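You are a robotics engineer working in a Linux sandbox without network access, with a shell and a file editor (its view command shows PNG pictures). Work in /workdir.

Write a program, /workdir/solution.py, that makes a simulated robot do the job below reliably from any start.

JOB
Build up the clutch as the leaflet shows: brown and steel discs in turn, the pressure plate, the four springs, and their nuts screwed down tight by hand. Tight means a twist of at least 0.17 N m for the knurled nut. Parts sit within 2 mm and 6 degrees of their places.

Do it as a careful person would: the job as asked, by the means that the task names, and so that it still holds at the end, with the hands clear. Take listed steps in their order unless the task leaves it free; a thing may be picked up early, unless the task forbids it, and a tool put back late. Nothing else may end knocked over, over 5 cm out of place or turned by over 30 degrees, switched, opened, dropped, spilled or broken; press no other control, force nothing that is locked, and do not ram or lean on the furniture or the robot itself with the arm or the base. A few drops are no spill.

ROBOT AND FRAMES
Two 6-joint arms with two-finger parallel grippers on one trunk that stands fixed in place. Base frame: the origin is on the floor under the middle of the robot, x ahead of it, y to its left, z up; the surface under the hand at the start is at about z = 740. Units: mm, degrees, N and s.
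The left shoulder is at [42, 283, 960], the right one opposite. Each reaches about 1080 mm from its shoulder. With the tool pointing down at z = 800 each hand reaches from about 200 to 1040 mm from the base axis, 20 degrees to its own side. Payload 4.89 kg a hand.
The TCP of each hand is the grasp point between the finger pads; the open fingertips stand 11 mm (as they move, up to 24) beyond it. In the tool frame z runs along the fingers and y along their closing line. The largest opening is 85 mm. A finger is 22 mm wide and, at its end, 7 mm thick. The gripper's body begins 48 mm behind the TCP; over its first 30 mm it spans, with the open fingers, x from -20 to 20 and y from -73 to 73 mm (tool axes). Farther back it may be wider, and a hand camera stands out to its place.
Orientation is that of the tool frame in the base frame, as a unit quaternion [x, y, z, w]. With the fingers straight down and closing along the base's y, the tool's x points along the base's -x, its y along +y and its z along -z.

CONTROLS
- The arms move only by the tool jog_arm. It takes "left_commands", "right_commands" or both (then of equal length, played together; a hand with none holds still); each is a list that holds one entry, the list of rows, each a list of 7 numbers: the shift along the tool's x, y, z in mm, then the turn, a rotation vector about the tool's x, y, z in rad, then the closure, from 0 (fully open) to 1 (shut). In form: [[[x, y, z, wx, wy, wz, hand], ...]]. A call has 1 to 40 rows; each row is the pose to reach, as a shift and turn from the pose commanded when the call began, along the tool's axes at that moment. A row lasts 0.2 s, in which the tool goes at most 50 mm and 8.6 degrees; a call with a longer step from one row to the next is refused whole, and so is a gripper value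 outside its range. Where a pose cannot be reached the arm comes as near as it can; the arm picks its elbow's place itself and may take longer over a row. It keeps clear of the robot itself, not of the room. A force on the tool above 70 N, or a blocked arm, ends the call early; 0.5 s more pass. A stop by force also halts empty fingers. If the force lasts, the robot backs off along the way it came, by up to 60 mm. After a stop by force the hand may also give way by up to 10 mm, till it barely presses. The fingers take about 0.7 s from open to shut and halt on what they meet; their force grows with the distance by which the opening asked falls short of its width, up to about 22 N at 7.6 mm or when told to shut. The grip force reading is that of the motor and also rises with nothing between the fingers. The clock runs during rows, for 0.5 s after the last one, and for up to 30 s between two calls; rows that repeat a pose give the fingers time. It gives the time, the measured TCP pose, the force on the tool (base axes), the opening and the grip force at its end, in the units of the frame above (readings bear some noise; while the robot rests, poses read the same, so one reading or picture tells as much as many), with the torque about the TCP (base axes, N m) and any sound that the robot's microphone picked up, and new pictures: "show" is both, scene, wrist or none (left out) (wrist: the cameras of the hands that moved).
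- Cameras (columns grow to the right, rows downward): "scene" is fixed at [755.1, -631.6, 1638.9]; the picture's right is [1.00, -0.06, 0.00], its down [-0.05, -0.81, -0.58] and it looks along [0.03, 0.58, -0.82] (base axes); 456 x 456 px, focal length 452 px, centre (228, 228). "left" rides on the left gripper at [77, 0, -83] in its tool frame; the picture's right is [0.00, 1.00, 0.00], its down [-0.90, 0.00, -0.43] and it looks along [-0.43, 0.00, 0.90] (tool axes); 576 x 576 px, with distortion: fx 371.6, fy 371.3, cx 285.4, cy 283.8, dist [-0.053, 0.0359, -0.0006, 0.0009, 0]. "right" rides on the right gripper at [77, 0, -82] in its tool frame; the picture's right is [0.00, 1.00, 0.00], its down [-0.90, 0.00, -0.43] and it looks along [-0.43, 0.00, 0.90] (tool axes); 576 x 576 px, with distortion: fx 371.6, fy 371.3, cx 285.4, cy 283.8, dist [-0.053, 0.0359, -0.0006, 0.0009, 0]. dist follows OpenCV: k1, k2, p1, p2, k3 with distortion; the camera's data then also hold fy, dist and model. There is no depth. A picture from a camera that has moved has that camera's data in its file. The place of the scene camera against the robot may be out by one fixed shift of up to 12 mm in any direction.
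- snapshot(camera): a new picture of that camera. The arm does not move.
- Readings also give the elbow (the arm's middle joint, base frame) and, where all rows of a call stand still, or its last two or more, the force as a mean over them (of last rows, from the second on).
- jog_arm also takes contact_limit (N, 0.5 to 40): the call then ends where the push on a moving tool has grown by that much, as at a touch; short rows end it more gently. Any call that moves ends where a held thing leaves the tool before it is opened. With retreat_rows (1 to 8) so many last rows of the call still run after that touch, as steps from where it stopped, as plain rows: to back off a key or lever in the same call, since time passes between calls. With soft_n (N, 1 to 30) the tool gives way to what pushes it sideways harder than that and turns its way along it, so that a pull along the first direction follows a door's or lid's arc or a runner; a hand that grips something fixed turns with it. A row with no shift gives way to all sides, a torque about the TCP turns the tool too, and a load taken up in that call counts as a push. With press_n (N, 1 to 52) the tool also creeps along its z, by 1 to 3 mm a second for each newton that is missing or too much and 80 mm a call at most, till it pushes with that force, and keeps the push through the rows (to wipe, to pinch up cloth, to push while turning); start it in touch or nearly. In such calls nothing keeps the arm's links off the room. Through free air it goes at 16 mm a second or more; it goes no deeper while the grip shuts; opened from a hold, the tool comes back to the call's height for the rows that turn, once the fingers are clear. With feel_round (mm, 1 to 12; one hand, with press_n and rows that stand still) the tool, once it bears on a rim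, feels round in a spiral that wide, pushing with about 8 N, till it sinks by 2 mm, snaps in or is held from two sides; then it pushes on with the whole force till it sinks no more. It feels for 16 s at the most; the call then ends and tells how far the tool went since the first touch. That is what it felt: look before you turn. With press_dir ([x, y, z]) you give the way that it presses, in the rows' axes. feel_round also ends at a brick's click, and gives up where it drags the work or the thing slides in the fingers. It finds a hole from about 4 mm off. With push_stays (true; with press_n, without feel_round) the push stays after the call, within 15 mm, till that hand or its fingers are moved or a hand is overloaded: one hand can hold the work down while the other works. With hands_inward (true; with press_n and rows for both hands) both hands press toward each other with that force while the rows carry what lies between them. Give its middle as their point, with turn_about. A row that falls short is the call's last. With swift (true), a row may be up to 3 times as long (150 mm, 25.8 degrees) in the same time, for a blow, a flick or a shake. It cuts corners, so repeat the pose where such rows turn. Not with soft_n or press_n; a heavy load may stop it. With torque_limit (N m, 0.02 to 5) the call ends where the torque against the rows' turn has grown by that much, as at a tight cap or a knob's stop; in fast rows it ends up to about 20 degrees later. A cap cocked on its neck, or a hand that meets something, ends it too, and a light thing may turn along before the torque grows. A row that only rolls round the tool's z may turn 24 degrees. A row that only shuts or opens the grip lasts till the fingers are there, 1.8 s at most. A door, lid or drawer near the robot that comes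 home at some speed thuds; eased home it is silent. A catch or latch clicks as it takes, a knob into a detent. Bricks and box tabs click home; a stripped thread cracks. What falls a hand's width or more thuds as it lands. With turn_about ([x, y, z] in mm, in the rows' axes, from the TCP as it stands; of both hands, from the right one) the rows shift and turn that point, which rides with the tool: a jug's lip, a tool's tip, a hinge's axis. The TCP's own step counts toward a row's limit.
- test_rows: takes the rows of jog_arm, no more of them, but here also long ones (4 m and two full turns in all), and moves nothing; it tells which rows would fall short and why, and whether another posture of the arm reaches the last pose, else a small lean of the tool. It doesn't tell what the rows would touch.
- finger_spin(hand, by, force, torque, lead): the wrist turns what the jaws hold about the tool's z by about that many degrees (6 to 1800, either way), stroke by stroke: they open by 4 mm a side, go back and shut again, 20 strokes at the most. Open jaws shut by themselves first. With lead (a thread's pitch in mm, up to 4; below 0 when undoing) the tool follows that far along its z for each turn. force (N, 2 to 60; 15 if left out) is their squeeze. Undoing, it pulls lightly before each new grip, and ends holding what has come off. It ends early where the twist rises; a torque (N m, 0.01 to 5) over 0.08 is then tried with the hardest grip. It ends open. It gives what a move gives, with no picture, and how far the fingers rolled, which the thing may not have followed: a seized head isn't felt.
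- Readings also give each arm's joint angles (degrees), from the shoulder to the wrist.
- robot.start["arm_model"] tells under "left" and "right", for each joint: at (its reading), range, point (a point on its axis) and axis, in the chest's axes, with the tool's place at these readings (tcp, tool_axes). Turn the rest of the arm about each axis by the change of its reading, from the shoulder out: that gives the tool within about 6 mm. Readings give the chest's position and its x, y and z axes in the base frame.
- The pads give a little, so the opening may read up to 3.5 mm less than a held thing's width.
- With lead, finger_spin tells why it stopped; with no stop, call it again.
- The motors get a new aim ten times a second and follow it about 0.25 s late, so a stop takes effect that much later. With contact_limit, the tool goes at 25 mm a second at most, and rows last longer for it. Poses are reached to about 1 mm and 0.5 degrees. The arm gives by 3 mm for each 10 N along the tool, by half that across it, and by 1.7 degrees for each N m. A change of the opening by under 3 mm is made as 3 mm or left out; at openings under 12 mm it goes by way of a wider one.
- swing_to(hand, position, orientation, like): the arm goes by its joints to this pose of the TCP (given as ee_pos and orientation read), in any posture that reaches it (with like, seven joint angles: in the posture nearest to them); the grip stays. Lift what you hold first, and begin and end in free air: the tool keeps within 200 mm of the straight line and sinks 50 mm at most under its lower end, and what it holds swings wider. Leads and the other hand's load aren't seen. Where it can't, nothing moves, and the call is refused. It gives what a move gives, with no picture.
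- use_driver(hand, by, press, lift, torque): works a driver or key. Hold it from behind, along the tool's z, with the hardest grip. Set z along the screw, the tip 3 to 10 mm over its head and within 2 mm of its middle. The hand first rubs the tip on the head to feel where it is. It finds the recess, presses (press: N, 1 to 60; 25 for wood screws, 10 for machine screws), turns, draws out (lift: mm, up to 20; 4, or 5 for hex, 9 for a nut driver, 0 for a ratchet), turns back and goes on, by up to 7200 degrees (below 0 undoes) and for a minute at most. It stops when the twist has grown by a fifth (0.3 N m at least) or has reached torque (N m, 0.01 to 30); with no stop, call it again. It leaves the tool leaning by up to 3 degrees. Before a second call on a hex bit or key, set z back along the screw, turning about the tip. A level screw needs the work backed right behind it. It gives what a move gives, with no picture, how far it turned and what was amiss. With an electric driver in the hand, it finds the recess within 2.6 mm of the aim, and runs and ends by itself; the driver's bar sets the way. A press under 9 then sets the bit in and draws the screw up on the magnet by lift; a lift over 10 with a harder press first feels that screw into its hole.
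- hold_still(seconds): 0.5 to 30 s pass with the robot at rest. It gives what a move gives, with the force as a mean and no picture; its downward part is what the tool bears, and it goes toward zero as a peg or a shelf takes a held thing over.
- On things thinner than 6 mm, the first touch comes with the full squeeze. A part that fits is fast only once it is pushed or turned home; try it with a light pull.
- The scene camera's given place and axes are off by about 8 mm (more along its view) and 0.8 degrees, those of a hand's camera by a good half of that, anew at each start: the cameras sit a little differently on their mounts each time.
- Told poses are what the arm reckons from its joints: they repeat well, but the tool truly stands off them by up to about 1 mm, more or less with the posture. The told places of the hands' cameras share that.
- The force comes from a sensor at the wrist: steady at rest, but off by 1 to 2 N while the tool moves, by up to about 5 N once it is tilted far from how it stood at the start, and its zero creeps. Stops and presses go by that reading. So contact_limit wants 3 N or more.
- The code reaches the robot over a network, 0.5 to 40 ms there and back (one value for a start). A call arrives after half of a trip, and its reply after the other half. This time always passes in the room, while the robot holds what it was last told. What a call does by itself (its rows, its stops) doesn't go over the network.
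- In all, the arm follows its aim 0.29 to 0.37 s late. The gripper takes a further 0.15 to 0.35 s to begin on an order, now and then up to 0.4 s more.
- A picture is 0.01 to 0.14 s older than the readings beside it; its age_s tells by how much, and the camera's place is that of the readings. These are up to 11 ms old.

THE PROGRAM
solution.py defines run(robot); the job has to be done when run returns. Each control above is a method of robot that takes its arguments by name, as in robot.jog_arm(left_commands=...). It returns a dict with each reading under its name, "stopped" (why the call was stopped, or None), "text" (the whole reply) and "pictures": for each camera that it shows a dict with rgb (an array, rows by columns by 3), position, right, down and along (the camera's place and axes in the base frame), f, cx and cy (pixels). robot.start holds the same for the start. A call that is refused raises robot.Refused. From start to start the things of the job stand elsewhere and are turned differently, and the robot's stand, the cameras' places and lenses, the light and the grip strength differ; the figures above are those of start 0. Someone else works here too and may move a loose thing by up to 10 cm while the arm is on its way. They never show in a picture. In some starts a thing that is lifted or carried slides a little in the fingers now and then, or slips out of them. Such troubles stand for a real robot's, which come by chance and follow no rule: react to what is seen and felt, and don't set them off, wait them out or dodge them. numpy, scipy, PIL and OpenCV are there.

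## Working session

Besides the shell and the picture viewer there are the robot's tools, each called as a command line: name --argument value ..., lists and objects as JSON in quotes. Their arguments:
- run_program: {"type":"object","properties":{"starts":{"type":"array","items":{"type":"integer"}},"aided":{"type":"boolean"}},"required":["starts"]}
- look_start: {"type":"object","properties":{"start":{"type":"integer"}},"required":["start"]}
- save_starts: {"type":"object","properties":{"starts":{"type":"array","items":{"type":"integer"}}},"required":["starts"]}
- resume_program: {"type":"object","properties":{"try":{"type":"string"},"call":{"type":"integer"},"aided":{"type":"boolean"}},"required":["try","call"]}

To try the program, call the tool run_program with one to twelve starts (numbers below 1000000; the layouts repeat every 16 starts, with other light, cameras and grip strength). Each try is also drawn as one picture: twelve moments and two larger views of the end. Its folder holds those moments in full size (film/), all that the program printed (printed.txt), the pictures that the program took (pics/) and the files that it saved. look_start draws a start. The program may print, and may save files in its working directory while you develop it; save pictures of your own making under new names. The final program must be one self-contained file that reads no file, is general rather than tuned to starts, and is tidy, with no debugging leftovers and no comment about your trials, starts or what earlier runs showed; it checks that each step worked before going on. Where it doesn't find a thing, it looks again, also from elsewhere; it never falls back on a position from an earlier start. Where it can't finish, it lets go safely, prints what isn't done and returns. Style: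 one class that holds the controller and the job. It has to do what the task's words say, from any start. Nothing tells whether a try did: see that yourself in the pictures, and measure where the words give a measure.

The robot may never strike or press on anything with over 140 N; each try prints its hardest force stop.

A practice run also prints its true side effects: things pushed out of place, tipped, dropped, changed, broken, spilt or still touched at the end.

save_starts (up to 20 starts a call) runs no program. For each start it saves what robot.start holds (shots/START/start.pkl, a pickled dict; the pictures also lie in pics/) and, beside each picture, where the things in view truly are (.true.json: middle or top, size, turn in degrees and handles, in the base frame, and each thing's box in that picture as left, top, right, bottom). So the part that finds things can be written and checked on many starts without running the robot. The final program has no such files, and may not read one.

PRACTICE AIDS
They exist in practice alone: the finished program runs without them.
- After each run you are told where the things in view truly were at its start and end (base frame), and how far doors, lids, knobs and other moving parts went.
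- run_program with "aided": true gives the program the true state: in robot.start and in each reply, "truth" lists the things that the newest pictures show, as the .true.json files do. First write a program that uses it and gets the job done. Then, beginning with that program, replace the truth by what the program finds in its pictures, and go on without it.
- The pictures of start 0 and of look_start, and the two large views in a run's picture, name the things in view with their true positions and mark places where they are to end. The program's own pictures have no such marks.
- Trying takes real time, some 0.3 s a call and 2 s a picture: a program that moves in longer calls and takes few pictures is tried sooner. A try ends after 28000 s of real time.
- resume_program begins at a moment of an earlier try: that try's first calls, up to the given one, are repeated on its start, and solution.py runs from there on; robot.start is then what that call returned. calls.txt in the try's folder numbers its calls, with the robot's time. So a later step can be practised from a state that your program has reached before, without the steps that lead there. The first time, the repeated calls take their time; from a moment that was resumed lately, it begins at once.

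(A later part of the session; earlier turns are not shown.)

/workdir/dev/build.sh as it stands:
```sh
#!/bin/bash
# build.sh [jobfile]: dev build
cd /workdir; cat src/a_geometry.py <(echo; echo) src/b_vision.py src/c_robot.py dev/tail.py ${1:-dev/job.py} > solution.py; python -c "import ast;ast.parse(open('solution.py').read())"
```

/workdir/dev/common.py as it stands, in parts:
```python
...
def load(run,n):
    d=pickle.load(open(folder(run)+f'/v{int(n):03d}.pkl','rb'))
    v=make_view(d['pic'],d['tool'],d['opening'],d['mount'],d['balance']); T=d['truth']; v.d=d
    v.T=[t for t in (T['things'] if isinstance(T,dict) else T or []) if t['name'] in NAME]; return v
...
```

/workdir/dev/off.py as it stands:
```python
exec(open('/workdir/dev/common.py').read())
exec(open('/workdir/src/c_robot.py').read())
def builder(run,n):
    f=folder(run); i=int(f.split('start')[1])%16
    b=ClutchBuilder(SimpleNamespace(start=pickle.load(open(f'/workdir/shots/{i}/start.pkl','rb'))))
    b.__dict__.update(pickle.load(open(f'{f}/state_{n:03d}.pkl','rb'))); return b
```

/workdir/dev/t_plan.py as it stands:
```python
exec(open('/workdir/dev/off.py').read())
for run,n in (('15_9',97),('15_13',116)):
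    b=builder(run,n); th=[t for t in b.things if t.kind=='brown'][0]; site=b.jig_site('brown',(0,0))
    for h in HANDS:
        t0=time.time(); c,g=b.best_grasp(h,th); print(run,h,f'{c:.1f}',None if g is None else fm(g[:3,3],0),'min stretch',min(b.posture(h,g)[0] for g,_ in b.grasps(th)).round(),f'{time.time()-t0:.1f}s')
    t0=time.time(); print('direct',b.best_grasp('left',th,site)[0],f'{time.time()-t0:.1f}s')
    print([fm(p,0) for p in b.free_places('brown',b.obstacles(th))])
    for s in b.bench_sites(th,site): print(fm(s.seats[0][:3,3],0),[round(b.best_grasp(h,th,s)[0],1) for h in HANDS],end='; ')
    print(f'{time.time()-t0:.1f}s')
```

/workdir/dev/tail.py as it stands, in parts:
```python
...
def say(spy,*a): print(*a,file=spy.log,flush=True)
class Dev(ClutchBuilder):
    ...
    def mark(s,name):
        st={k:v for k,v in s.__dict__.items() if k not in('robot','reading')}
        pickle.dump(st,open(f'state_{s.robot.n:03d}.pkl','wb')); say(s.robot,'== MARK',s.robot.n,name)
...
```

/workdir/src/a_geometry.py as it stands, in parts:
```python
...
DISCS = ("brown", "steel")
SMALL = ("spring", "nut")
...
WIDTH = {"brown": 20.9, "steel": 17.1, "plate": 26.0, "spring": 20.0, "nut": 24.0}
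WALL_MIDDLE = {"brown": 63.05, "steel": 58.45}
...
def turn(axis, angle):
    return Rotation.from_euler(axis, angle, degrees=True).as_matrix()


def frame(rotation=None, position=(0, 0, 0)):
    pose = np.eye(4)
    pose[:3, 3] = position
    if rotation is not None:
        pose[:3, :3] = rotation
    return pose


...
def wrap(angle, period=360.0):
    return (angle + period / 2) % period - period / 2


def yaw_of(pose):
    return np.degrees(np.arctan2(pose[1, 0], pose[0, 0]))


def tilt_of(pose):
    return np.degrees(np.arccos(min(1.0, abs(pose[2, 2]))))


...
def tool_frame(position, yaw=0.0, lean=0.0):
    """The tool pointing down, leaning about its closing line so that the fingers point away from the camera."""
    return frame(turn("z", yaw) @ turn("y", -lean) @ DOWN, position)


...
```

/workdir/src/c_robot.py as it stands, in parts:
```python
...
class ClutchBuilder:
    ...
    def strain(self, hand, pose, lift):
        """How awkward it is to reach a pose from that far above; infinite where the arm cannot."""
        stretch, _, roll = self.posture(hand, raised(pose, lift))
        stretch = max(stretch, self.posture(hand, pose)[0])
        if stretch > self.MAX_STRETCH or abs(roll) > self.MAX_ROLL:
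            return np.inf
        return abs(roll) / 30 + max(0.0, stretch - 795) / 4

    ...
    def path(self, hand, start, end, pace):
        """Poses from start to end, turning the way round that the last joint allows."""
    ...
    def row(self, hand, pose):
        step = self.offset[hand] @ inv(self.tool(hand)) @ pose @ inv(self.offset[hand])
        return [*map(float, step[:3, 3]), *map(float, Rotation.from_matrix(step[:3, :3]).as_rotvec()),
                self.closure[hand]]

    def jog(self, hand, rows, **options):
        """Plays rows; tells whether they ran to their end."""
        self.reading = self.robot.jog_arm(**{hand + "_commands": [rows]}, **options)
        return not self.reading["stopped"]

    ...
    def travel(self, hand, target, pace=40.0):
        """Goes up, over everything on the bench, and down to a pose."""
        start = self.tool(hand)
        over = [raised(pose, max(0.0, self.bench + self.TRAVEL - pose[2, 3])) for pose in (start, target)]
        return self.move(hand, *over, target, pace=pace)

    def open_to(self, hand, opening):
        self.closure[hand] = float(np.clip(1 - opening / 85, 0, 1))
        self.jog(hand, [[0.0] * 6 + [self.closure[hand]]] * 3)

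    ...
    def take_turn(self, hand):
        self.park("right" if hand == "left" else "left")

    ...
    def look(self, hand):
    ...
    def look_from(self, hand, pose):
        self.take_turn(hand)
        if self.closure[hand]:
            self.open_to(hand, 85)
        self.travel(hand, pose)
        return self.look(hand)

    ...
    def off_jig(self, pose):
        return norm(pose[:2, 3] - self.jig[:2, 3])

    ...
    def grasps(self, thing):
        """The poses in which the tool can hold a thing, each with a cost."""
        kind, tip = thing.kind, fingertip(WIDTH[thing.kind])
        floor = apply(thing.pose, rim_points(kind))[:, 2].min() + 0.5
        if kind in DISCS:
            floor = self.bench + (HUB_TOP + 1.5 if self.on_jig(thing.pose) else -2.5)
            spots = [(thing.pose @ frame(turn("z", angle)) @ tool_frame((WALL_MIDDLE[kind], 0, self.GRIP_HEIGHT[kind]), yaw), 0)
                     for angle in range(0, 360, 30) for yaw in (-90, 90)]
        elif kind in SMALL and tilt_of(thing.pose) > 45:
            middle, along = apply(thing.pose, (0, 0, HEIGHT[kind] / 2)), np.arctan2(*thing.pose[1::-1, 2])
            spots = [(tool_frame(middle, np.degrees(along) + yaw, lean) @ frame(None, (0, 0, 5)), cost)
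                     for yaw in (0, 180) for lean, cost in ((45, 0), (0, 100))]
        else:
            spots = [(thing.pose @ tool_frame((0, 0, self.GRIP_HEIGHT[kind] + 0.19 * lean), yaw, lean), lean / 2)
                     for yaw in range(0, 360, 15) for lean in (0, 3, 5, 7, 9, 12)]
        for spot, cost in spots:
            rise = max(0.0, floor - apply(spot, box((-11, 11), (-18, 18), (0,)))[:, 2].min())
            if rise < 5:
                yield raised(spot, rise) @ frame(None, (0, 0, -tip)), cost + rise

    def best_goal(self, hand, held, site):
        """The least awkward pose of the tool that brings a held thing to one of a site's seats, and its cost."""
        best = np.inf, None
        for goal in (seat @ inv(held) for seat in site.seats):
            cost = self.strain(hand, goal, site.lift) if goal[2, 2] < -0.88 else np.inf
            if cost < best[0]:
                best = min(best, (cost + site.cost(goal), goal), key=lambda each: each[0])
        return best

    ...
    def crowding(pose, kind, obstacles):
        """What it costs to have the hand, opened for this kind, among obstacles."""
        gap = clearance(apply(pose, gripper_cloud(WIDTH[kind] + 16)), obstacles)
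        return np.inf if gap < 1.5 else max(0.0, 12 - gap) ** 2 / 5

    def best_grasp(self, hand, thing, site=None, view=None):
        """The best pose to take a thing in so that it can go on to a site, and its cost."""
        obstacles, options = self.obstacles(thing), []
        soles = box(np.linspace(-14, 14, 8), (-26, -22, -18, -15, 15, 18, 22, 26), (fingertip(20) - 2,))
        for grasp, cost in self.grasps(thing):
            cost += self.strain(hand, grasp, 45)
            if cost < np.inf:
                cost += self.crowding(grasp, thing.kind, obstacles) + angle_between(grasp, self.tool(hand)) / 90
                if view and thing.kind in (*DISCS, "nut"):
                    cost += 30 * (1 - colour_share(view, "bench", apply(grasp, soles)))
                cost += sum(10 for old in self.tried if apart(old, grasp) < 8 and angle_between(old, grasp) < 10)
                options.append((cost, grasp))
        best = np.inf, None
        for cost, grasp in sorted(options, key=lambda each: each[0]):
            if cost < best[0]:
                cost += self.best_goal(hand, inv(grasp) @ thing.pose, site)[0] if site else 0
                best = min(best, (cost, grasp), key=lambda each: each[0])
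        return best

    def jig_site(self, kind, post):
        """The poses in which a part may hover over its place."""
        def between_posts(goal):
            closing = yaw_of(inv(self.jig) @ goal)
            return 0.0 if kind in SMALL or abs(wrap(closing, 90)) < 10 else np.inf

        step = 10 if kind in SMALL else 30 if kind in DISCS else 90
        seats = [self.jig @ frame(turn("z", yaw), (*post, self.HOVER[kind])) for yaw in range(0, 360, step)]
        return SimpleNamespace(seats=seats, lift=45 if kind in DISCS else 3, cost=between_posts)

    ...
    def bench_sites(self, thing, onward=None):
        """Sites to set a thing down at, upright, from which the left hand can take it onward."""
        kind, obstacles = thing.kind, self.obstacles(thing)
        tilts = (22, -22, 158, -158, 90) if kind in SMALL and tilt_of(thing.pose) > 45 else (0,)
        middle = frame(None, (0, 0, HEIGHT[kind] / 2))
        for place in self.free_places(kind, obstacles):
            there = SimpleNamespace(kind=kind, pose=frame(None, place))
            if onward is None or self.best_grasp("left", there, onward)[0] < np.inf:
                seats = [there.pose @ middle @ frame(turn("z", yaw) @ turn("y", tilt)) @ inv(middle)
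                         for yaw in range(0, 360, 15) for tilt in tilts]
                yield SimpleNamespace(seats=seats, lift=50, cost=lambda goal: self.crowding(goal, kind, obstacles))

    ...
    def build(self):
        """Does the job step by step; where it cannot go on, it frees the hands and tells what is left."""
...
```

View /workdir/view/v.png

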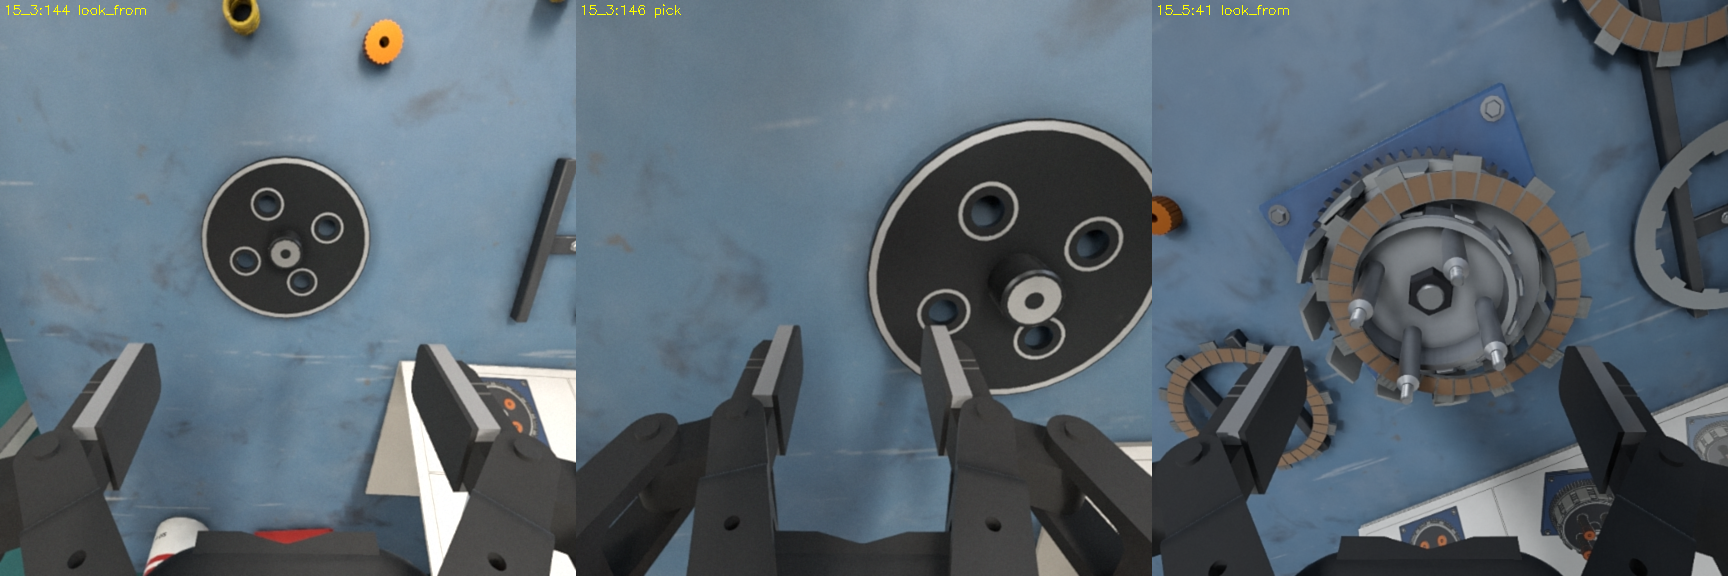

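```bash
cd /workdir; python - <<'EOF'
p='src/c_robot.py'; s=open(p).read()
s=s.replace('''        self.take_turn(hand)
        if self.closure[hand]:
            self.open_to(hand, 85)
        self.travel(hand, pose)
        return self.look(hand)''','''        self.take_turn(hand)
        self.travel(hand, pose)
        if self.closure[hand]:
            self.open_to(hand, 85)
        return self.look(hand)''')
s=s.replace('''            spots = [(thing.pose @ frame(turn("z", angle)) @ tool_frame((WALL_MIDDLE[kind], 0, self.GRIP_HEIGHT[kind]), yaw), 0)
                     for angle in range(0, 360, 30) for yaw in (-90, 90)]
''','''            wall = [tool_frame((WALL_MIDDLE[kind], 0, 0), yaw, lean) @ frame(turn("x", skew))
                    @ frame(None, (0, 0, -self.GRIP_HEIGHT[kind] - 0.19 * lean))
                    for yaw in (-90, 90) for lean in (0, 8, 16, 24) for skew in (0, -5, 5, -10, 10, -15, 15)]
            spots = [(thing.pose @ frame(turn("z", angle)) @ spot, 3 * tilt_of(spot))
                     for angle in range(0, 360, 30) for spot in wall]
''')
s=s.replace("for lean in (0, 3, 5, 7, 9, 12)]","for lean in (0, 3, 5, 7, 9, 12, 16, 20, 25)]")
s=s.replace("cost += self.strain(hand, grasp, 45)","cost += self.strain(hand, grasp, 20)")
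open(p,'w').write(s)
EOF
python dev/t_plan.py
cat > dev/job_drop.py <<'EOF'
def job(b):
    i=which(b); rng=np.random.default_rng(i+SEED); done=set(); orig=b.haul
    def haul(target):
        key=len(b.mounted); kind=b.load.kind
        if key in done or b.load.hand!='left' or b.off_jig(target@b.load.held)>60 or kind not in KINDS: return orig(target)
        done.add(key); d=rng.choice(DIST[kind]); mv=b.move
        def move(hand,*poses,**k):
            b.move=mv; end=(poses[-1]@b.load.held)[:2,3]
            fine=[p for a,c in zip(poses,poses[1:]) for p in b.path(hand,a,c,3)]
            n=next(j for j,p in enumerate(fine) if norm((p@b.load.held)[:2,3]-end)<=d+1.6)
            ps=fine[:n+1][::-1][::8][::-1]+fine[n+8:n+25:8]
            rows=[b.row(hand,p) for p in ps]; m=len(fine[:n+1][::-1][::8])
            for r in rows[max(0,m-2):]: r[6]=1-(WIDTH[kind]+8)/85
            say(b.robot,'!! DROP',kind,d); b.jog(hand,rows+rows[-1:]*2); b.open_to(hand,0); return False
        b.move=move; return orig(target)
    b.haul=haul; b.build()
EOF
cat > dev/job.py <<EOF
SEED=0; KINDS=('brown','steel','plate'); DIST={k:(10,20,30,45,60,80,100,130) for k in KINDS}
$(cat dev/job_drop.py)
EOF
sed -i 's/    b.haul=haul; b.build()/    b.haul=haul; b.locate_jig()\n    for k in STACK: b.mount_part(k)/' dev/job.py
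sed -i "s/if k not in('robot','reading')/if k not in('robot','reading','haul','move')/" dev/tail.py; dev/build.sh
```

```text
15_9 left 59.9 [913 -50 771] min stretch 780.0 0.2s
15_9 right 21.8 [907 -113 779] min stretch 723.0 0.3s
direct 60.05762967075561 0.1s
['[688 128 739]', '[680 152 739]', '[704 112 739]', '[704 144 739]', '[680 176 739]', '[704 168 739]', '[688 208 739]', '[704 192 739]', '[704 224 739]', '[680 -96 739]', '[680 104 739]', '[720 208 739]', '[758 296 752]', '[936 296 752]', '[758 474 752]', '[945 477 752]']
[688 128 739] [np.float64(60.0), np.float64(21.9)]; [680 152 739] [np.float64(59.9), np.float64(21.9)]; [704 112 739] [np.float64(60.1), np.float64(22.0)]; [704 144 739] [np.float64(60.0), np.float64(21.9)]; [680 176 739] [np.float64(60.0), np.float64(21.8)]; [704 168 739] [np.float64(60.0), np.float64(21.9)]; [688 208 739] [np.float64(60.1), np.float64(21.8)]; [704 192 739] [np.float64(60.0), np.float64(21.8)]; [704 224 739] [np.float64(60.1), np.float64(21.8)]; [680 -96 739] [np.float64(60.2), np.float64(22.1)]; [680 104 739] [np.float64(60.1), np.float64(22.0)]; [720 208 739] [np.float64(60.1), np.float64(22.3)]; [758 296 752] [np.float64(60.0), np.float64(28.4)]; [936 296 752] [np.float64(60.1), inf]; [758 474 752] [np.float64(60.0), inf]; [945 477 752] [np.float64(60.1), inf]; 13.5s
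15_13 left 18.1 [950 440 774] min stretch 705.0 0.3s
15_13 right inf None min stretch 1022.0 0.2s
direct 18.41311352587444 0.2s
['[688 -344 740]', '[704 -320 740]', '[696 296 740]', '[720 -304 740]', '[672 -360 740]', '[680 -320 740]', '[736 -288 740]', '[936 -147 753]', '[758 247 753]', '[758 424 752]', '[936 247 752]']
[688 -344 740] [np.float64(21.5), inf]; [704 -320 740] [np.float64(20.4), inf]; [696 296 740] [np.float64(18.3), inf]; [720 -304 740] [np.float64(20.9), inf]; [672 -360 740] [np.float64(22.1), inf]; [680 -320 740] [np.float64(20.2), inf]; [736 -288 740] [np.float64(21.2), inf]; [936 -147 753] [np.float64(53.3), inf]; [758 247 753] [np.float64(18.2), inf]; [758 424 752] [np.float64(18.2), inf]; [936 247 752] [np.float64(18.2), inf]; 7.9s
```

```bash
cd /workdir; python - <<'EOF'
p='src/c_robot.py'; s=open(p).read()
s=s.replace('''            closing = yaw_of(inv(self.jig) @ goal)
            return 0.0 if kind in SMALL or abs(wrap(closing, 90)) < 10 else np.inf
''','''            closing = yaw_of(inv(self.jig) @ goal)
            return 0.0 if kind in SMALL or abs(wrap(closing, 90)) < 10 else np.inf
''')
s=s.replace('''return SimpleNamespace(seats=seats, lift=45 if kind in DISCS else 3, cost=between_posts)''','''return SimpleNamespace(seats=seats, lift=45 if kind in DISCS else 3, lean=14, cost=between_posts)''')
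s=s.replace('''yield SimpleNamespace(seats=seats, lift=50, cost=lambda goal: self.crowding(goal, kind, obstacles))''','''yield SimpleNamespace(seats=seats, lift=50, lean=30,
                                      cost=lambda goal: self.crowding(goal, kind, obstacles))''')
s=s.replace('''cost = self.strain(hand, goal, site.lift) if goal[2, 2] < -0.88 else np.inf''','''cost = self.strain(hand, goal, site.lift) if goal[2, 2] < 0 and tilt_of(goal) < site.lean else np.inf''')
open(p,'w').write(s)
EOF
python dev/t_plan.py | grep direct; dev/build.sh
```

```text
direct inf 0.1s
direct 18.41311352587444 0.3s
```

run_program --starts '[0,4,6,7,8,10,11,12]' --aided true

```text
start 0: the program ran to its end; ended at 0 s after 0 calls; force stops 0; side effects: none; picture: runs/016_start0/film.png
truly, at the start (base frame, mm): lined friction disc middle [680.0, 290.0, 753.0], turned -82.0 degrees; plain steel disc middle [704.0, 505.0, 753.0], turned -73.0 degrees; lined friction disc middle [923.0, -96.0, 749.0], turned -102.0 degrees; plain steel disc middle [886.0, 297.0, 753.0], turned -86.0 degrees; lined friction disc middle [886.0, 475.0, 754.0], turned -73.0 degrees; pressure plate middle [952.0, -358.0, 755.0], turned 15.0 degrees; coil spring middle [742.0, -59.0, 754.0], turned -112.0 degrees; coil spring middle [697.0, -55.0, 754.0], turned -37.0 degrees; coil spring middle [798.0, -108.0, 754.0], turned 113.0 degrees; coil spring middle [860.0, -238.0, 754.0], turned -132.0 degrees; knurled nut middle [729.0, 17.0, 746.0], turned 118.0 degrees; knurled nut middle [605.0, -85.0, 746.0], turned 155.0 degrees; knurled nut middle [769.0, -159.0, 746.0], turned 31.0 degrees; knurled nut middle [711.0, -302.0, 746.0], turned -149.0 degrees
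truly, at the end (base frame, mm): lined friction disc middle [680.0, 290.0, 753.0], turned -82.0 degrees; plain steel disc middle [704.0, 505.0, 753.0], turned -73.0 degrees; lined friction disc middle [923.0, -96.0, 749.0], turned -102.0 degrees; plain steel disc middle [886.0, 297.0, 753.0], turned -86.0 degrees; lined friction disc middle [886.0, 475.0, 754.0], turned -73.0 degrees; pressure plate middle [952.0, -358.0, 755.0], turned 15.0 degrees; coil spring middle [742.0, -59.0, 754.0], turned -112.0 degrees; coil spring middle [697.0, -55.0, 754.0], turned -37.0 degrees; coil spring middle [798.0, -108.0, 754.0], turned 113.0 degrees; coil spring middle [860.0, -238.0, 754.0], turned -132.0 degrees; knurled nut middle [729.0, 17.0, 746.0], turned 118.0 degrees; knurled nut middle [605.0, -85.0, 746.0], turned 155.0 degrees; knurled nut middle [769.0, -159.0, 746.0], turned 31.0 degrees; knurled nut middle [711.0, -302.0, 746.0], turned -149.0 degrees
Traceback (most recent call last):
  File "solution.py", line 1350, in run
    try: job(b); b.mark('end')
         ~~~^^^
  File "solution.py", line 1357, in job
    i=which(b); rng=np.random.default_rng(i+SEED); done=set(); orig=b.haul
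      ^^^^^
NameError: name 'which' is not defined

start 4: the program ran to its end; ended at 0 s after 0 calls; force stops 0; side effects: none; picture: runs/016_start4/film.png
truly, at the start (base frame, mm): lined friction disc middle [758.0, 347.0, 754.0], turned -82.0 degrees; plain steel disc middle [758.0, 530.0, 753.0], turned -70.0 degrees; lined friction disc middle [942.0, -52.0, 754.0], turned -104.0 degrees; plain steel disc middle [936.0, 347.0, 753.0], turned -86.0 degrees; lined friction disc middle [936.0, 525.0, 754.0], turned -73.0 degrees; pressure plate middle [969.0, -337.0, 755.0], turned -175.0 degrees; coil spring middle [799.0, 15.0, 754.0], turned -173.0 degrees; coil spring middle [779.0, -91.0, 754.0], turned -36.0 degrees; coil spring middle [740.0, -208.0, 754.0], turned -166.0 degrees; coil spring middle [778.0, -309.0, 754.0], turned -163.0 degrees; knurled nut middle [718.0, 143.0, 746.0], turned 119.0 degrees; knurled nut middle [755.0, -17.0, 746.0], turned -66.0 degrees; knurled nut middle [809.0, -191.0, 746.0], turned 76.0 degrees; knurled nut middle [734.0, -150.0, 746.0], turned -29.0 degrees
truly, at the end (base frame, mm): lined friction disc middle [758.0, 347.0, 754.0], turned -82.0 degrees; plain steel disc middle [758.0, 530.0, 753.0], turned -70.0 degrees; lined friction disc middle [942.0, -52.0, 754.0], turned -104.0 degrees; plain steel disc middle [936.0, 347.0, 753.0], turned -86.0 degrees; lined friction disc middle [936.0, 525.0, 754.0], turned -73.0 degrees; pressure plate middle [969.0, -337.0, 755.0], turned -175.0 degrees; coil spring middle [799.0, 15.0, 754.0], turned -173.0 degrees; coil spring middle [779.0, -91.0, 754.0], turned -36.0 degrees; coil spring middle [740.0, -208.0, 754.0], turned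 -166.0 degrees; coil spring middle [778.0, -309.0, 754.0], turned -163.0 degrees; knurled nut middle [718.0, 143.0, 746.0], turned 119.0 degrees; knurled nut middle [755.0, -17.0, 746.0], turned -66.0 degrees; knurled nut middle [809.0, -191.0, 746.0], turned 76.0 degrees; knurled nut middle [734.0, -150.0, 746.0], turned -29.0 degrees
Traceback (most recent call last):
  File "solution.py", line 1350, in run
    try: job(b); b.mark('end')
         ~~~^^^
  File "solution.py", line 1357, in job
    i=which(b); rng=np.random.default_rng(i+SEED); done=set(); orig=b.haul
      ^^^^^
NameError: name 'which' is not defined

start 6: the program ran to its end; ended at 0 s after 0 calls; force stops 0; side effects: none; picture: runs/016_start6/film.png
truly, at the start (base frame, mm): lined friction disc middle [708.0, 297.0, 754.0], turned -82.0 degrees; plain steel disc middle [708.0, 475.0, 753.0], turned -70.0 degrees; lined friction disc middle [886.0, -97.0, 754.0], turned -101.0 degrees; plain steel disc middle [886.0, 297.0, 753.0], turned -86.0 degrees; lined friction disc middle [886.0, 475.0, 754.0], turned -73.0 degrees; pressure plate middle [920.0, -287.0, 755.0], turned 99.0 degrees; coil spring middle [657.0, 22.0, 754.0], turned -96.0 degrees; coil spring middle [768.0, -63.0, 754.0], turned -14.0 degrees; coil spring middle [648.0, -100.0, 754.0], turned 68.0 degrees; coil spring middle [748.0, -248.0, 754.0], turned 173.0 degrees; knurled nut middle [722.0, -36.0, 746.0], turned 165.0 degrees; knurled nut middle [660.0, -32.0, 746.0], turned 159.0 degrees; knurled nut middle [796.0, -229.0, 746.0], turned 46.0 degrees; knurled nut middle [795.0, -371.0, 746.0], turned 22.0 degrees
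truly, at the end (base frame, mm): lined friction disc middle [708.0, 297.0, 754.0], turned -82.0 degrees; plain steel disc middle [708.0, 475.0, 753.0], turned -70.0 degrees; lined friction disc middle [886.0, -97.0, 754.0], turned -101.0 degrees; plain steel disc middle [886.0, 297.0, 753.0], turned -86.0 degrees; lined friction disc middle [886.0, 475.0, 754.0], turned -73.0 degrees; pressure plate middle [920.0, -287.0, 755.0], turned 99.0 degrees; coil spring middle [657.0, 22.0, 754.0], turned -96.0 degrees; coil spring middle [768.0, -63.0, 754.0], turned -14.0 degrees; coil spring middle [648.0, -100.0, 754.0], turned 68.0 degrees; coil spring middle [748.0, -248.0, 754.0], turned 173.0 degrees; knurled nut middle [722.0, -36.0, 746.0], turned 165.0 degrees; knurled nut middle [660.0, -32.0, 746.0], turned 159.0 degrees; knurled nut middle [796.0, -229.0, 746.0], turned 46.0 degrees; knurled nut middle [795.0, -371.0, 746.0], turned 22.0 degrees
Traceback (most recent call last):
  File "solution.py", line 1350, in run
    try: job(b); b.mark('end')
         ~~~^^^
  File "solution.py", line 1357, in job
    i=which(b); rng=np.random.default_rng(i+SEED); done=set(); orig=b.haul
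      ^^^^^
NameError: name 'which' is not defined

start 7: the program ran to its end; ended at 0 s after 0 calls; force stops 0; side effects: none; picture: runs/016_start7/film.png
truly, at the start (base frame, mm): lined friction disc middle [758.0, 297.0, 754.0], turned -82.0 degrees; plain steel disc middle [758.0, 475.0, 753.0], turned -70.0 degrees; lined friction disc middle [936.0, -97.0, 754.0], turned -101.0 degrees; plain steel disc middle [936.0, 297.0, 753.0], turned -86.0 degrees; lined friction disc middle [936.0, 475.0, 754.0], turned -73.0 degrees; pressure plate middle [906.0, -362.0, 755.0], turned -80.0 degrees; coil spring middle [815.0, -5.0, 754.0], turned -103.0 degrees; coil spring middle [686.0, -78.0, 754.0], turned 125.0 degrees; coil spring middle [885.0, -257.0, 754.0], turned 169.0 degrees; coil spring middle [682.0, -290.0, 754.0], turned -178.0 degrees; knurled nut middle [780.0, 76.0, 746.0], turned -89.0 degrees; knurled nut middle [662.0, -7.0, 746.0], turned -139.0 degrees; knurled nut middle [767.0, -150.0, 746.0], turned -81.0 degrees; knurled nut middle [755.0, -247.0, 746.0], turned -6.0 degrees
truly, at the end (base frame, mm): lined friction disc middle [758.0, 297.0, 754.0], turned -82.0 degrees; plain steel disc middle [758.0, 475.0, 753.0], turned -70.0 degrees; lined friction disc middle [936.0, -97.0, 754.0], turned -101.0 degrees; plain steel disc middle [936.0, 297.0, 753.0], turned -86.0 degrees; lined friction disc middle [936.0, 475.0, 754.0], turned -73.0 degrees; pressure plate middle [906.0, -362.0, 755.0], turned -80.0 degrees; coil spring middle [815.0, -5.0, 754.0], turned -103.0 degrees; coil spring middle [686.0, -78.0, 754.0], turned 125.0 degrees; coil spring middle [885.0, -257.0, 754.0], turned 169.0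 degrees; coil spring middle [682.0, -290.0, 754.0], turned -178.0 degrees; knurled nut middle [780.0, 76.0, 746.0], turned -89.0 degrees; knurled nut middle [662.0, -7.0, 746.0], turned -139.0 degrees; knurled nut middle [767.0, -150.0, 746.0], turned -81.0 degrees; knurled nut middle [755.0, -247.0, 746.0], turned -6.0 degrees
Traceback (most recent call last):
  File "solution.py", line 1350, in run
    try: job(b); b.mark('end')
         ~~~^^^
  File "solution.py", line 1357, in job
    i=which(b); rng=np.random.default_rng(i+SEED); done=set(); orig=b.haul
      ^^^^^
NameError: name 'which' is not defined

start 8: the program ran to its end; ended at 0 s after 0 calls; force stops 0; side effects: none; picture: runs/016_start8/film.png
truly, at the start (base frame, mm): lined friction disc middle [708.0, 247.0, 754.0], turned -82.0 degrees; plain steel disc middle [708.0, 425.0, 753.0], turned -70.0 degrees; lined friction disc middle [880.0, -146.0, 754.0], turned -106.0 degrees; plain steel disc middle [886.0, 247.0, 753.0], turned -86.0 degrees; lined friction disc middle [886.0, 425.0, 754.0], turned -73.0 degrees; pressure plate middle [985.0, -345.0, 755.0], turned -79.0 degrees; coil spring middle [652.0, 2.0, 754.0], turned -27.0 degrees; coil spring middle [696.0, -59.0, 754.0], turned -33.0 degrees; coil spring middle [807.0, -304.0, 754.0], turned -66.0 degrees; coil spring middle [721.0, -285.0, 754.0], turned 51.0 degrees; knurled nut middle [680.0, -192.0, 746.0], turned -139.0 degrees; knurled nut middle [761.0, -106.0, 746.0], turned -85.0 degrees; knurled nut middle [622.0, -163.0, 746.0], turned -173.0 degrees; knurled nut middle [860.0, -408.0, 746.0], turned 4.0 degrees
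truly, at the end (base frame, mm): lined friction disc middle [708.0, 247.0, 754.0], turned -82.0 degrees; plain steel disc middle [708.0, 425.0, 753.0], turned -70.0 degrees; lined friction disc middle [880.0, -146.0, 754.0], turned -106.0 degrees; plain steel disc middle [886.0, 247.0, 753.0], turned -86.0 degrees; lined friction disc middle [886.0, 425.0, 754.0], turned -73.0 degrees; pressure plate middle [985.0, -345.0, 755.0], turned -79.0 degrees; coil spring middle [652.0, 2.0, 754.0], turned -27.0 degrees; coil spring middle [696.0, -59.0, 754.0], turned -33.0 degrees; coil spring middle [807.0, -304.0, 754.0], turned -66.0 degrees; coil spring middle [721.0, -285.0, 754.0], turned 51.0 degrees; knurled nut middle [680.0, -192.0, 746.0], turned -139.0 degrees; knurled nut middle [761.0, -106.0, 746.0], turned -85.0 degrees; knurled nut middle [622.0, -163.0, 746.0], turned -173.0 degrees; knurled nut middle [860.0, -408.0, 746.0], turned 4.0 degrees
Traceback (most recent call last):
  File "solution.py", line 1350, in run
    try: job(b); b.mark('end')
         ~~~^^^
  File "solution.py", line 1357, in job
    i=which(b); rng=np.random.default_rng(i+SEED); done=set(); orig=b.haul
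      ^^^^^
NameError: name 'which' is not defined

start 10: the program ran to its end; ended at 0 s after 0 calls; force stops 0; side effects: none; picture: runs/016_start10/film.png
truly, at the start (base frame, mm): lined friction disc middle [758.0, 297.0, 754.0], turned -82.0 degrees; plain steel disc middle [729.0, 480.0, 752.0], turned -71.0 degrees; lined friction disc middle [936.0, -97.0, 754.0], turned -101.0 degrees; plain steel disc middle [936.0, 297.0, 753.0], turned -86.0 degrees; lined friction disc middle [936.0, 475.0, 754.0], turned -73.0 degrees; pressure plate middle [925.0, -405.0, 755.0], turned -38.0 degrees; coil spring middle [800.0, -59.0, 754.0], turned -108.0 degrees; coil spring middle [779.0, -113.0, 754.0], turned 14.0 degrees; coil spring middle [818.0, -174.0, 754.0], turned -25.0 degrees; coil spring middle [939.0, -232.0, 754.0], turned -12.0 degrees; knurled nut middle [723.0, 66.0, 746.0], turned -76.0 degrees; knurled nut middle [689.0, 17.0, 746.0], turned 104.0 degrees; knurled nut middle [704.0, -110.0, 746.0], turned -175.0 degrees; knurled nut middle [725.0, -263.0, 746.0], turned -70.0 degrees
truly, at the end (base frame, mm): lined friction disc middle [758.0, 297.0, 754.0], turned -82.0 degrees; plain steel disc middle [729.0, 480.0, 752.0], turned -71.0 degrees; lined friction disc middle [936.0, -97.0, 754.0], turned -101.0 degrees; plain steel disc middle [936.0, 297.0, 753.0], turned -86.0 degrees; lined friction disc middle [936.0, 475.0, 754.0], turned -73.0 degrees; pressure plate middle [925.0, -405.0, 755.0], turned -38.0 degrees; coil spring middle [800.0, -59.0, 754.0], turned -108.0 degrees; coil spring middle [779.0, -113.0, 754.0], turned 14.0 degrees; coil spring middle [818.0, -174.0, 754.0], turned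 -25.0 degrees; coil spring middle [939.0, -232.0, 754.0], turned -12.0 degrees; knurled nut middle [723.0, 66.0, 746.0], turned -76.0 degrees; knurled nut middle [689.0, 17.0, 746.0], turned 104.0 degrees; knurled nut middle [704.0, -110.0, 746.0], turned -175.0 degrees; knurled nut middle [725.0, -263.0, 746.0], turned -70.0 degrees
Traceback (most recent call last):
  File "solution.py", line 1350, in run
    try: job(b); b.mark('end')
         ~~~^^^
  File "solution.py", line 1357, in job
    i=which(b); rng=np.random.default_rng(i+SEED); done=set(); orig=b.haul
      ^^^^^
NameError: name 'which' is not defined

start 11: the program ran to its end; ended at 0 s after 0 calls; force stops 0; side effects: none; picture: runs/016_start11/film.png
truly, at the start (base frame, mm): lined friction disc middle [726.0, 341.0, 752.0], turned -80.0 degrees; plain steel disc middle [752.0, 527.0, 753.0], turned -73.0 degrees; lined friction disc middle [936.0, -47.0, 754.0], turned -101.0 degrees; plain steel disc middle [936.0, 347.0, 753.0], turned -86.0 degrees; lined friction disc middle [942.0, 527.0, 754.0], turned -76.0 degrees; pressure plate middle [954.0, -225.0, 755.0], turned -10.0 degrees; coil spring middle [748.0, 134.0, 754.0], turned 93.0 degrees; coil spring middle [710.0, -80.0, 754.0], turned -80.0 degrees; coil spring middle [763.0, -134.0, 754.0], turned 172.0 degrees; coil spring middle [796.0, -191.0, 754.0], turned 80.0 degrees; knurled nut middle [695.0, 122.0, 746.0], turned 64.0 degrees; knurled nut middle [690.0, 74.0, 746.0], turned 170.0 degrees; knurled nut middle [663.0, -146.0, 746.0], turned 149.0 degrees; knurled nut middle [782.0, -235.0, 746.0], turned 68.0 degrees
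truly, at the end (base frame, mm): lined friction disc middle [726.0, 341.0, 752.0], turned -80.0 degrees; plain steel disc middle [752.0, 527.0, 753.0], turned -73.0 degrees; lined friction disc middle [936.0, -47.0, 754.0], turned -101.0 degrees; plain steel disc middle [936.0, 347.0, 753.0], turned -86.0 degrees; lined friction disc middle [942.0, 527.0, 754.0], turned -76.0 degrees; pressure plate middle [954.0, -225.0, 755.0], turned -10.0 degrees; coil spring middle [748.0, 134.0, 754.0], turned 93.0 degrees; coil spring middle [710.0, -80.0, 754.0], turned -80.0 degrees; coil spring middle [763.0, -134.0, 754.0], turned 172.0 degrees; coil spring middle [796.0, -191.0, 754.0], turned 80.0 degrees; knurled nut middle [695.0, 122.0, 746.0], turned 64.0 degrees; knurled nut middle [690.0, 74.0, 746.0], turned 170.0 degrees; knurled nut middle [663.0, -146.0, 746.0], turned 149.0 degrees; knurled nut middle [782.0, -235.0, 746.0], turned 68.0 degrees
Traceback (most recent call last):
  File "solution.py", line 1350, in run
    try: job(b); b.mark('end')
         ~~~^^^
  File "solution.py", line 1357, in job
    i=which(b); rng=np.random.default_rng(i+SEED); done=set(); orig=b.haul
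      ^^^^^
NameError: name 'which' is not defined

start 12: the program ran to its end; ended at 0 s after 0 calls; force stops 0; side effects: none; picture: runs/016_start12/film.png
truly, at the start (base frame, mm): lined friction disc middle [708.0, 247.0, 754.0], turned -82.0 degrees; plain steel disc middle [700.0, 428.0, 753.0], turned -71.0 degrees; lined friction disc middle [886.0, -147.0, 754.0], turned -101.0 degrees; plain steel disc middle [886.0, 247.0, 753.0], turned -86.0 degrees; lined friction disc middle [886.0, 425.0, 754.0], turned -73.0 degrees; pressure plate middle [880.0, -388.0, 755.0], turned -149.0 degrees; coil spring middle [647.0, -21.0, 754.0], turned -73.0 degrees; coil spring middle [770.0, -163.0, 754.0], turned 159.0 degrees; coil spring middle [686.0, -142.0, 754.0], turned -5.0 degrees; coil spring middle [763.0, -337.0, 754.0], turned 85.0 degrees; knurled nut middle [694.0, -1.0, 746.0], turned -103.0 degrees; knurled nut middle [679.0, -212.0, 746.0], turned -86.0 degrees; knurled nut middle [718.0, -326.0, 746.0], turned 97.0 degrees; knurled nut middle [641.0, -312.0, 746.0], turned 108.0 degrees
truly, at the end (base frame, mm): lined friction disc middle [708.0, 247.0, 754.0], turned -82.0 degrees; plain steel disc middle [700.0, 428.0, 753.0], turned -71.0 degrees; lined friction disc middle [886.0, -147.0, 754.0], turned -101.0 degrees; plain steel disc middle [886.0, 247.0, 753.0], turned -86.0 degrees; lined friction disc middle [886.0, 425.0, 754.0], turned -73.0 degrees; pressure plate middle [880.0, -388.0, 755.0], turned -149.0 degrees; coil spring middle [647.0, -21.0, 754.0], turned -73.0 degrees; coil spring middle [770.0, -163.0, 754.0], turned 159.0 degrees; coil spring middle [686.0, -142.0, 754.0], turned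 -5.0 degrees; coil spring middle [763.0, -337.0, 754.0], turned 85.0 degrees; knurled nut middle [694.0, -1.0, 746.0], turned -103.0 degrees; knurled nut middle [679.0, -212.0, 746.0], turned -86.0 degrees; knurled nut middle [718.0, -326.0, 746.0], turned 97.0 degrees; knurled nut middle [641.0, -312.0, 746.0], turned 108.0 degrees
Traceback (most recent call last):
  File "solution.py", line 1350, in run
    try: job(b); b.mark('end')
         ~~~^^^
  File "solution.py", line 1357, in job
    i=which(b); rng=np.random.default_rng(i+SEED); done=set(); orig=b.haul
      ^^^^^
NameError: name 'which' is not defined
```

```bash
cd /workdir; cat >> dev/tail.py <<'EOF'
def which(b):
    for i in range(16):
        if norm(np.subtract(pickle.load(open(f'/workdir/shots/{i}/start.pkl','rb'))['left_ee_pos'],b.robot.start['left_ee_pos']))<1.5: return i
    return int(b.robot.start['left_ee_pos'][0]*10)
EOF
cat > dev/undef.py <<'EOF'
import symtable,builtins,re,sys
src=open('/workdir/solution.py').read(); top=symtable.symtable(src,'s','exec')
known={s.get_name() for s in top.get_symbols() if s.is_assigned() or s.is_imported() or s.is_namespace()}|set(dir(builtins))
used=set()
def walk(t):
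    for s in t.get_symbols():
        if s.is_global() and s.is_referenced():
            used.add(s.get_name())
            if s.get_name() not in known: print('UNDEFINED',s.get_name(),'in',t.get_name())
    for c in t.get_children(): walk(c)
walk(top)
defs=set(re.findall(r'def (\w+)',src))|set(re.findall(r'self\.(\w+)(?:, self\.\w+)* = ',src))|set(re.findall(r'^    ([A-Z_]+)',src,re.M))|{n for l in re.findall(r'^\s+((?:self\.\w+, )+self\.\w+) = ',src,re.M) for n in re.findall(r'self\.(\w+)',l)}|{'MAX_ROLL'}
for n in set(re.findall(r'self\.(\w+)',src))-defs: print('ATTR?',n)
if len(sys.argv)>1: print('unused',known-set(dir(builtins))-used)
EOF
sed -i 's|; python -c .*|; python dev/undef.py|' dev/build.sh; dev/build.sh
```

```text
(no output)
```

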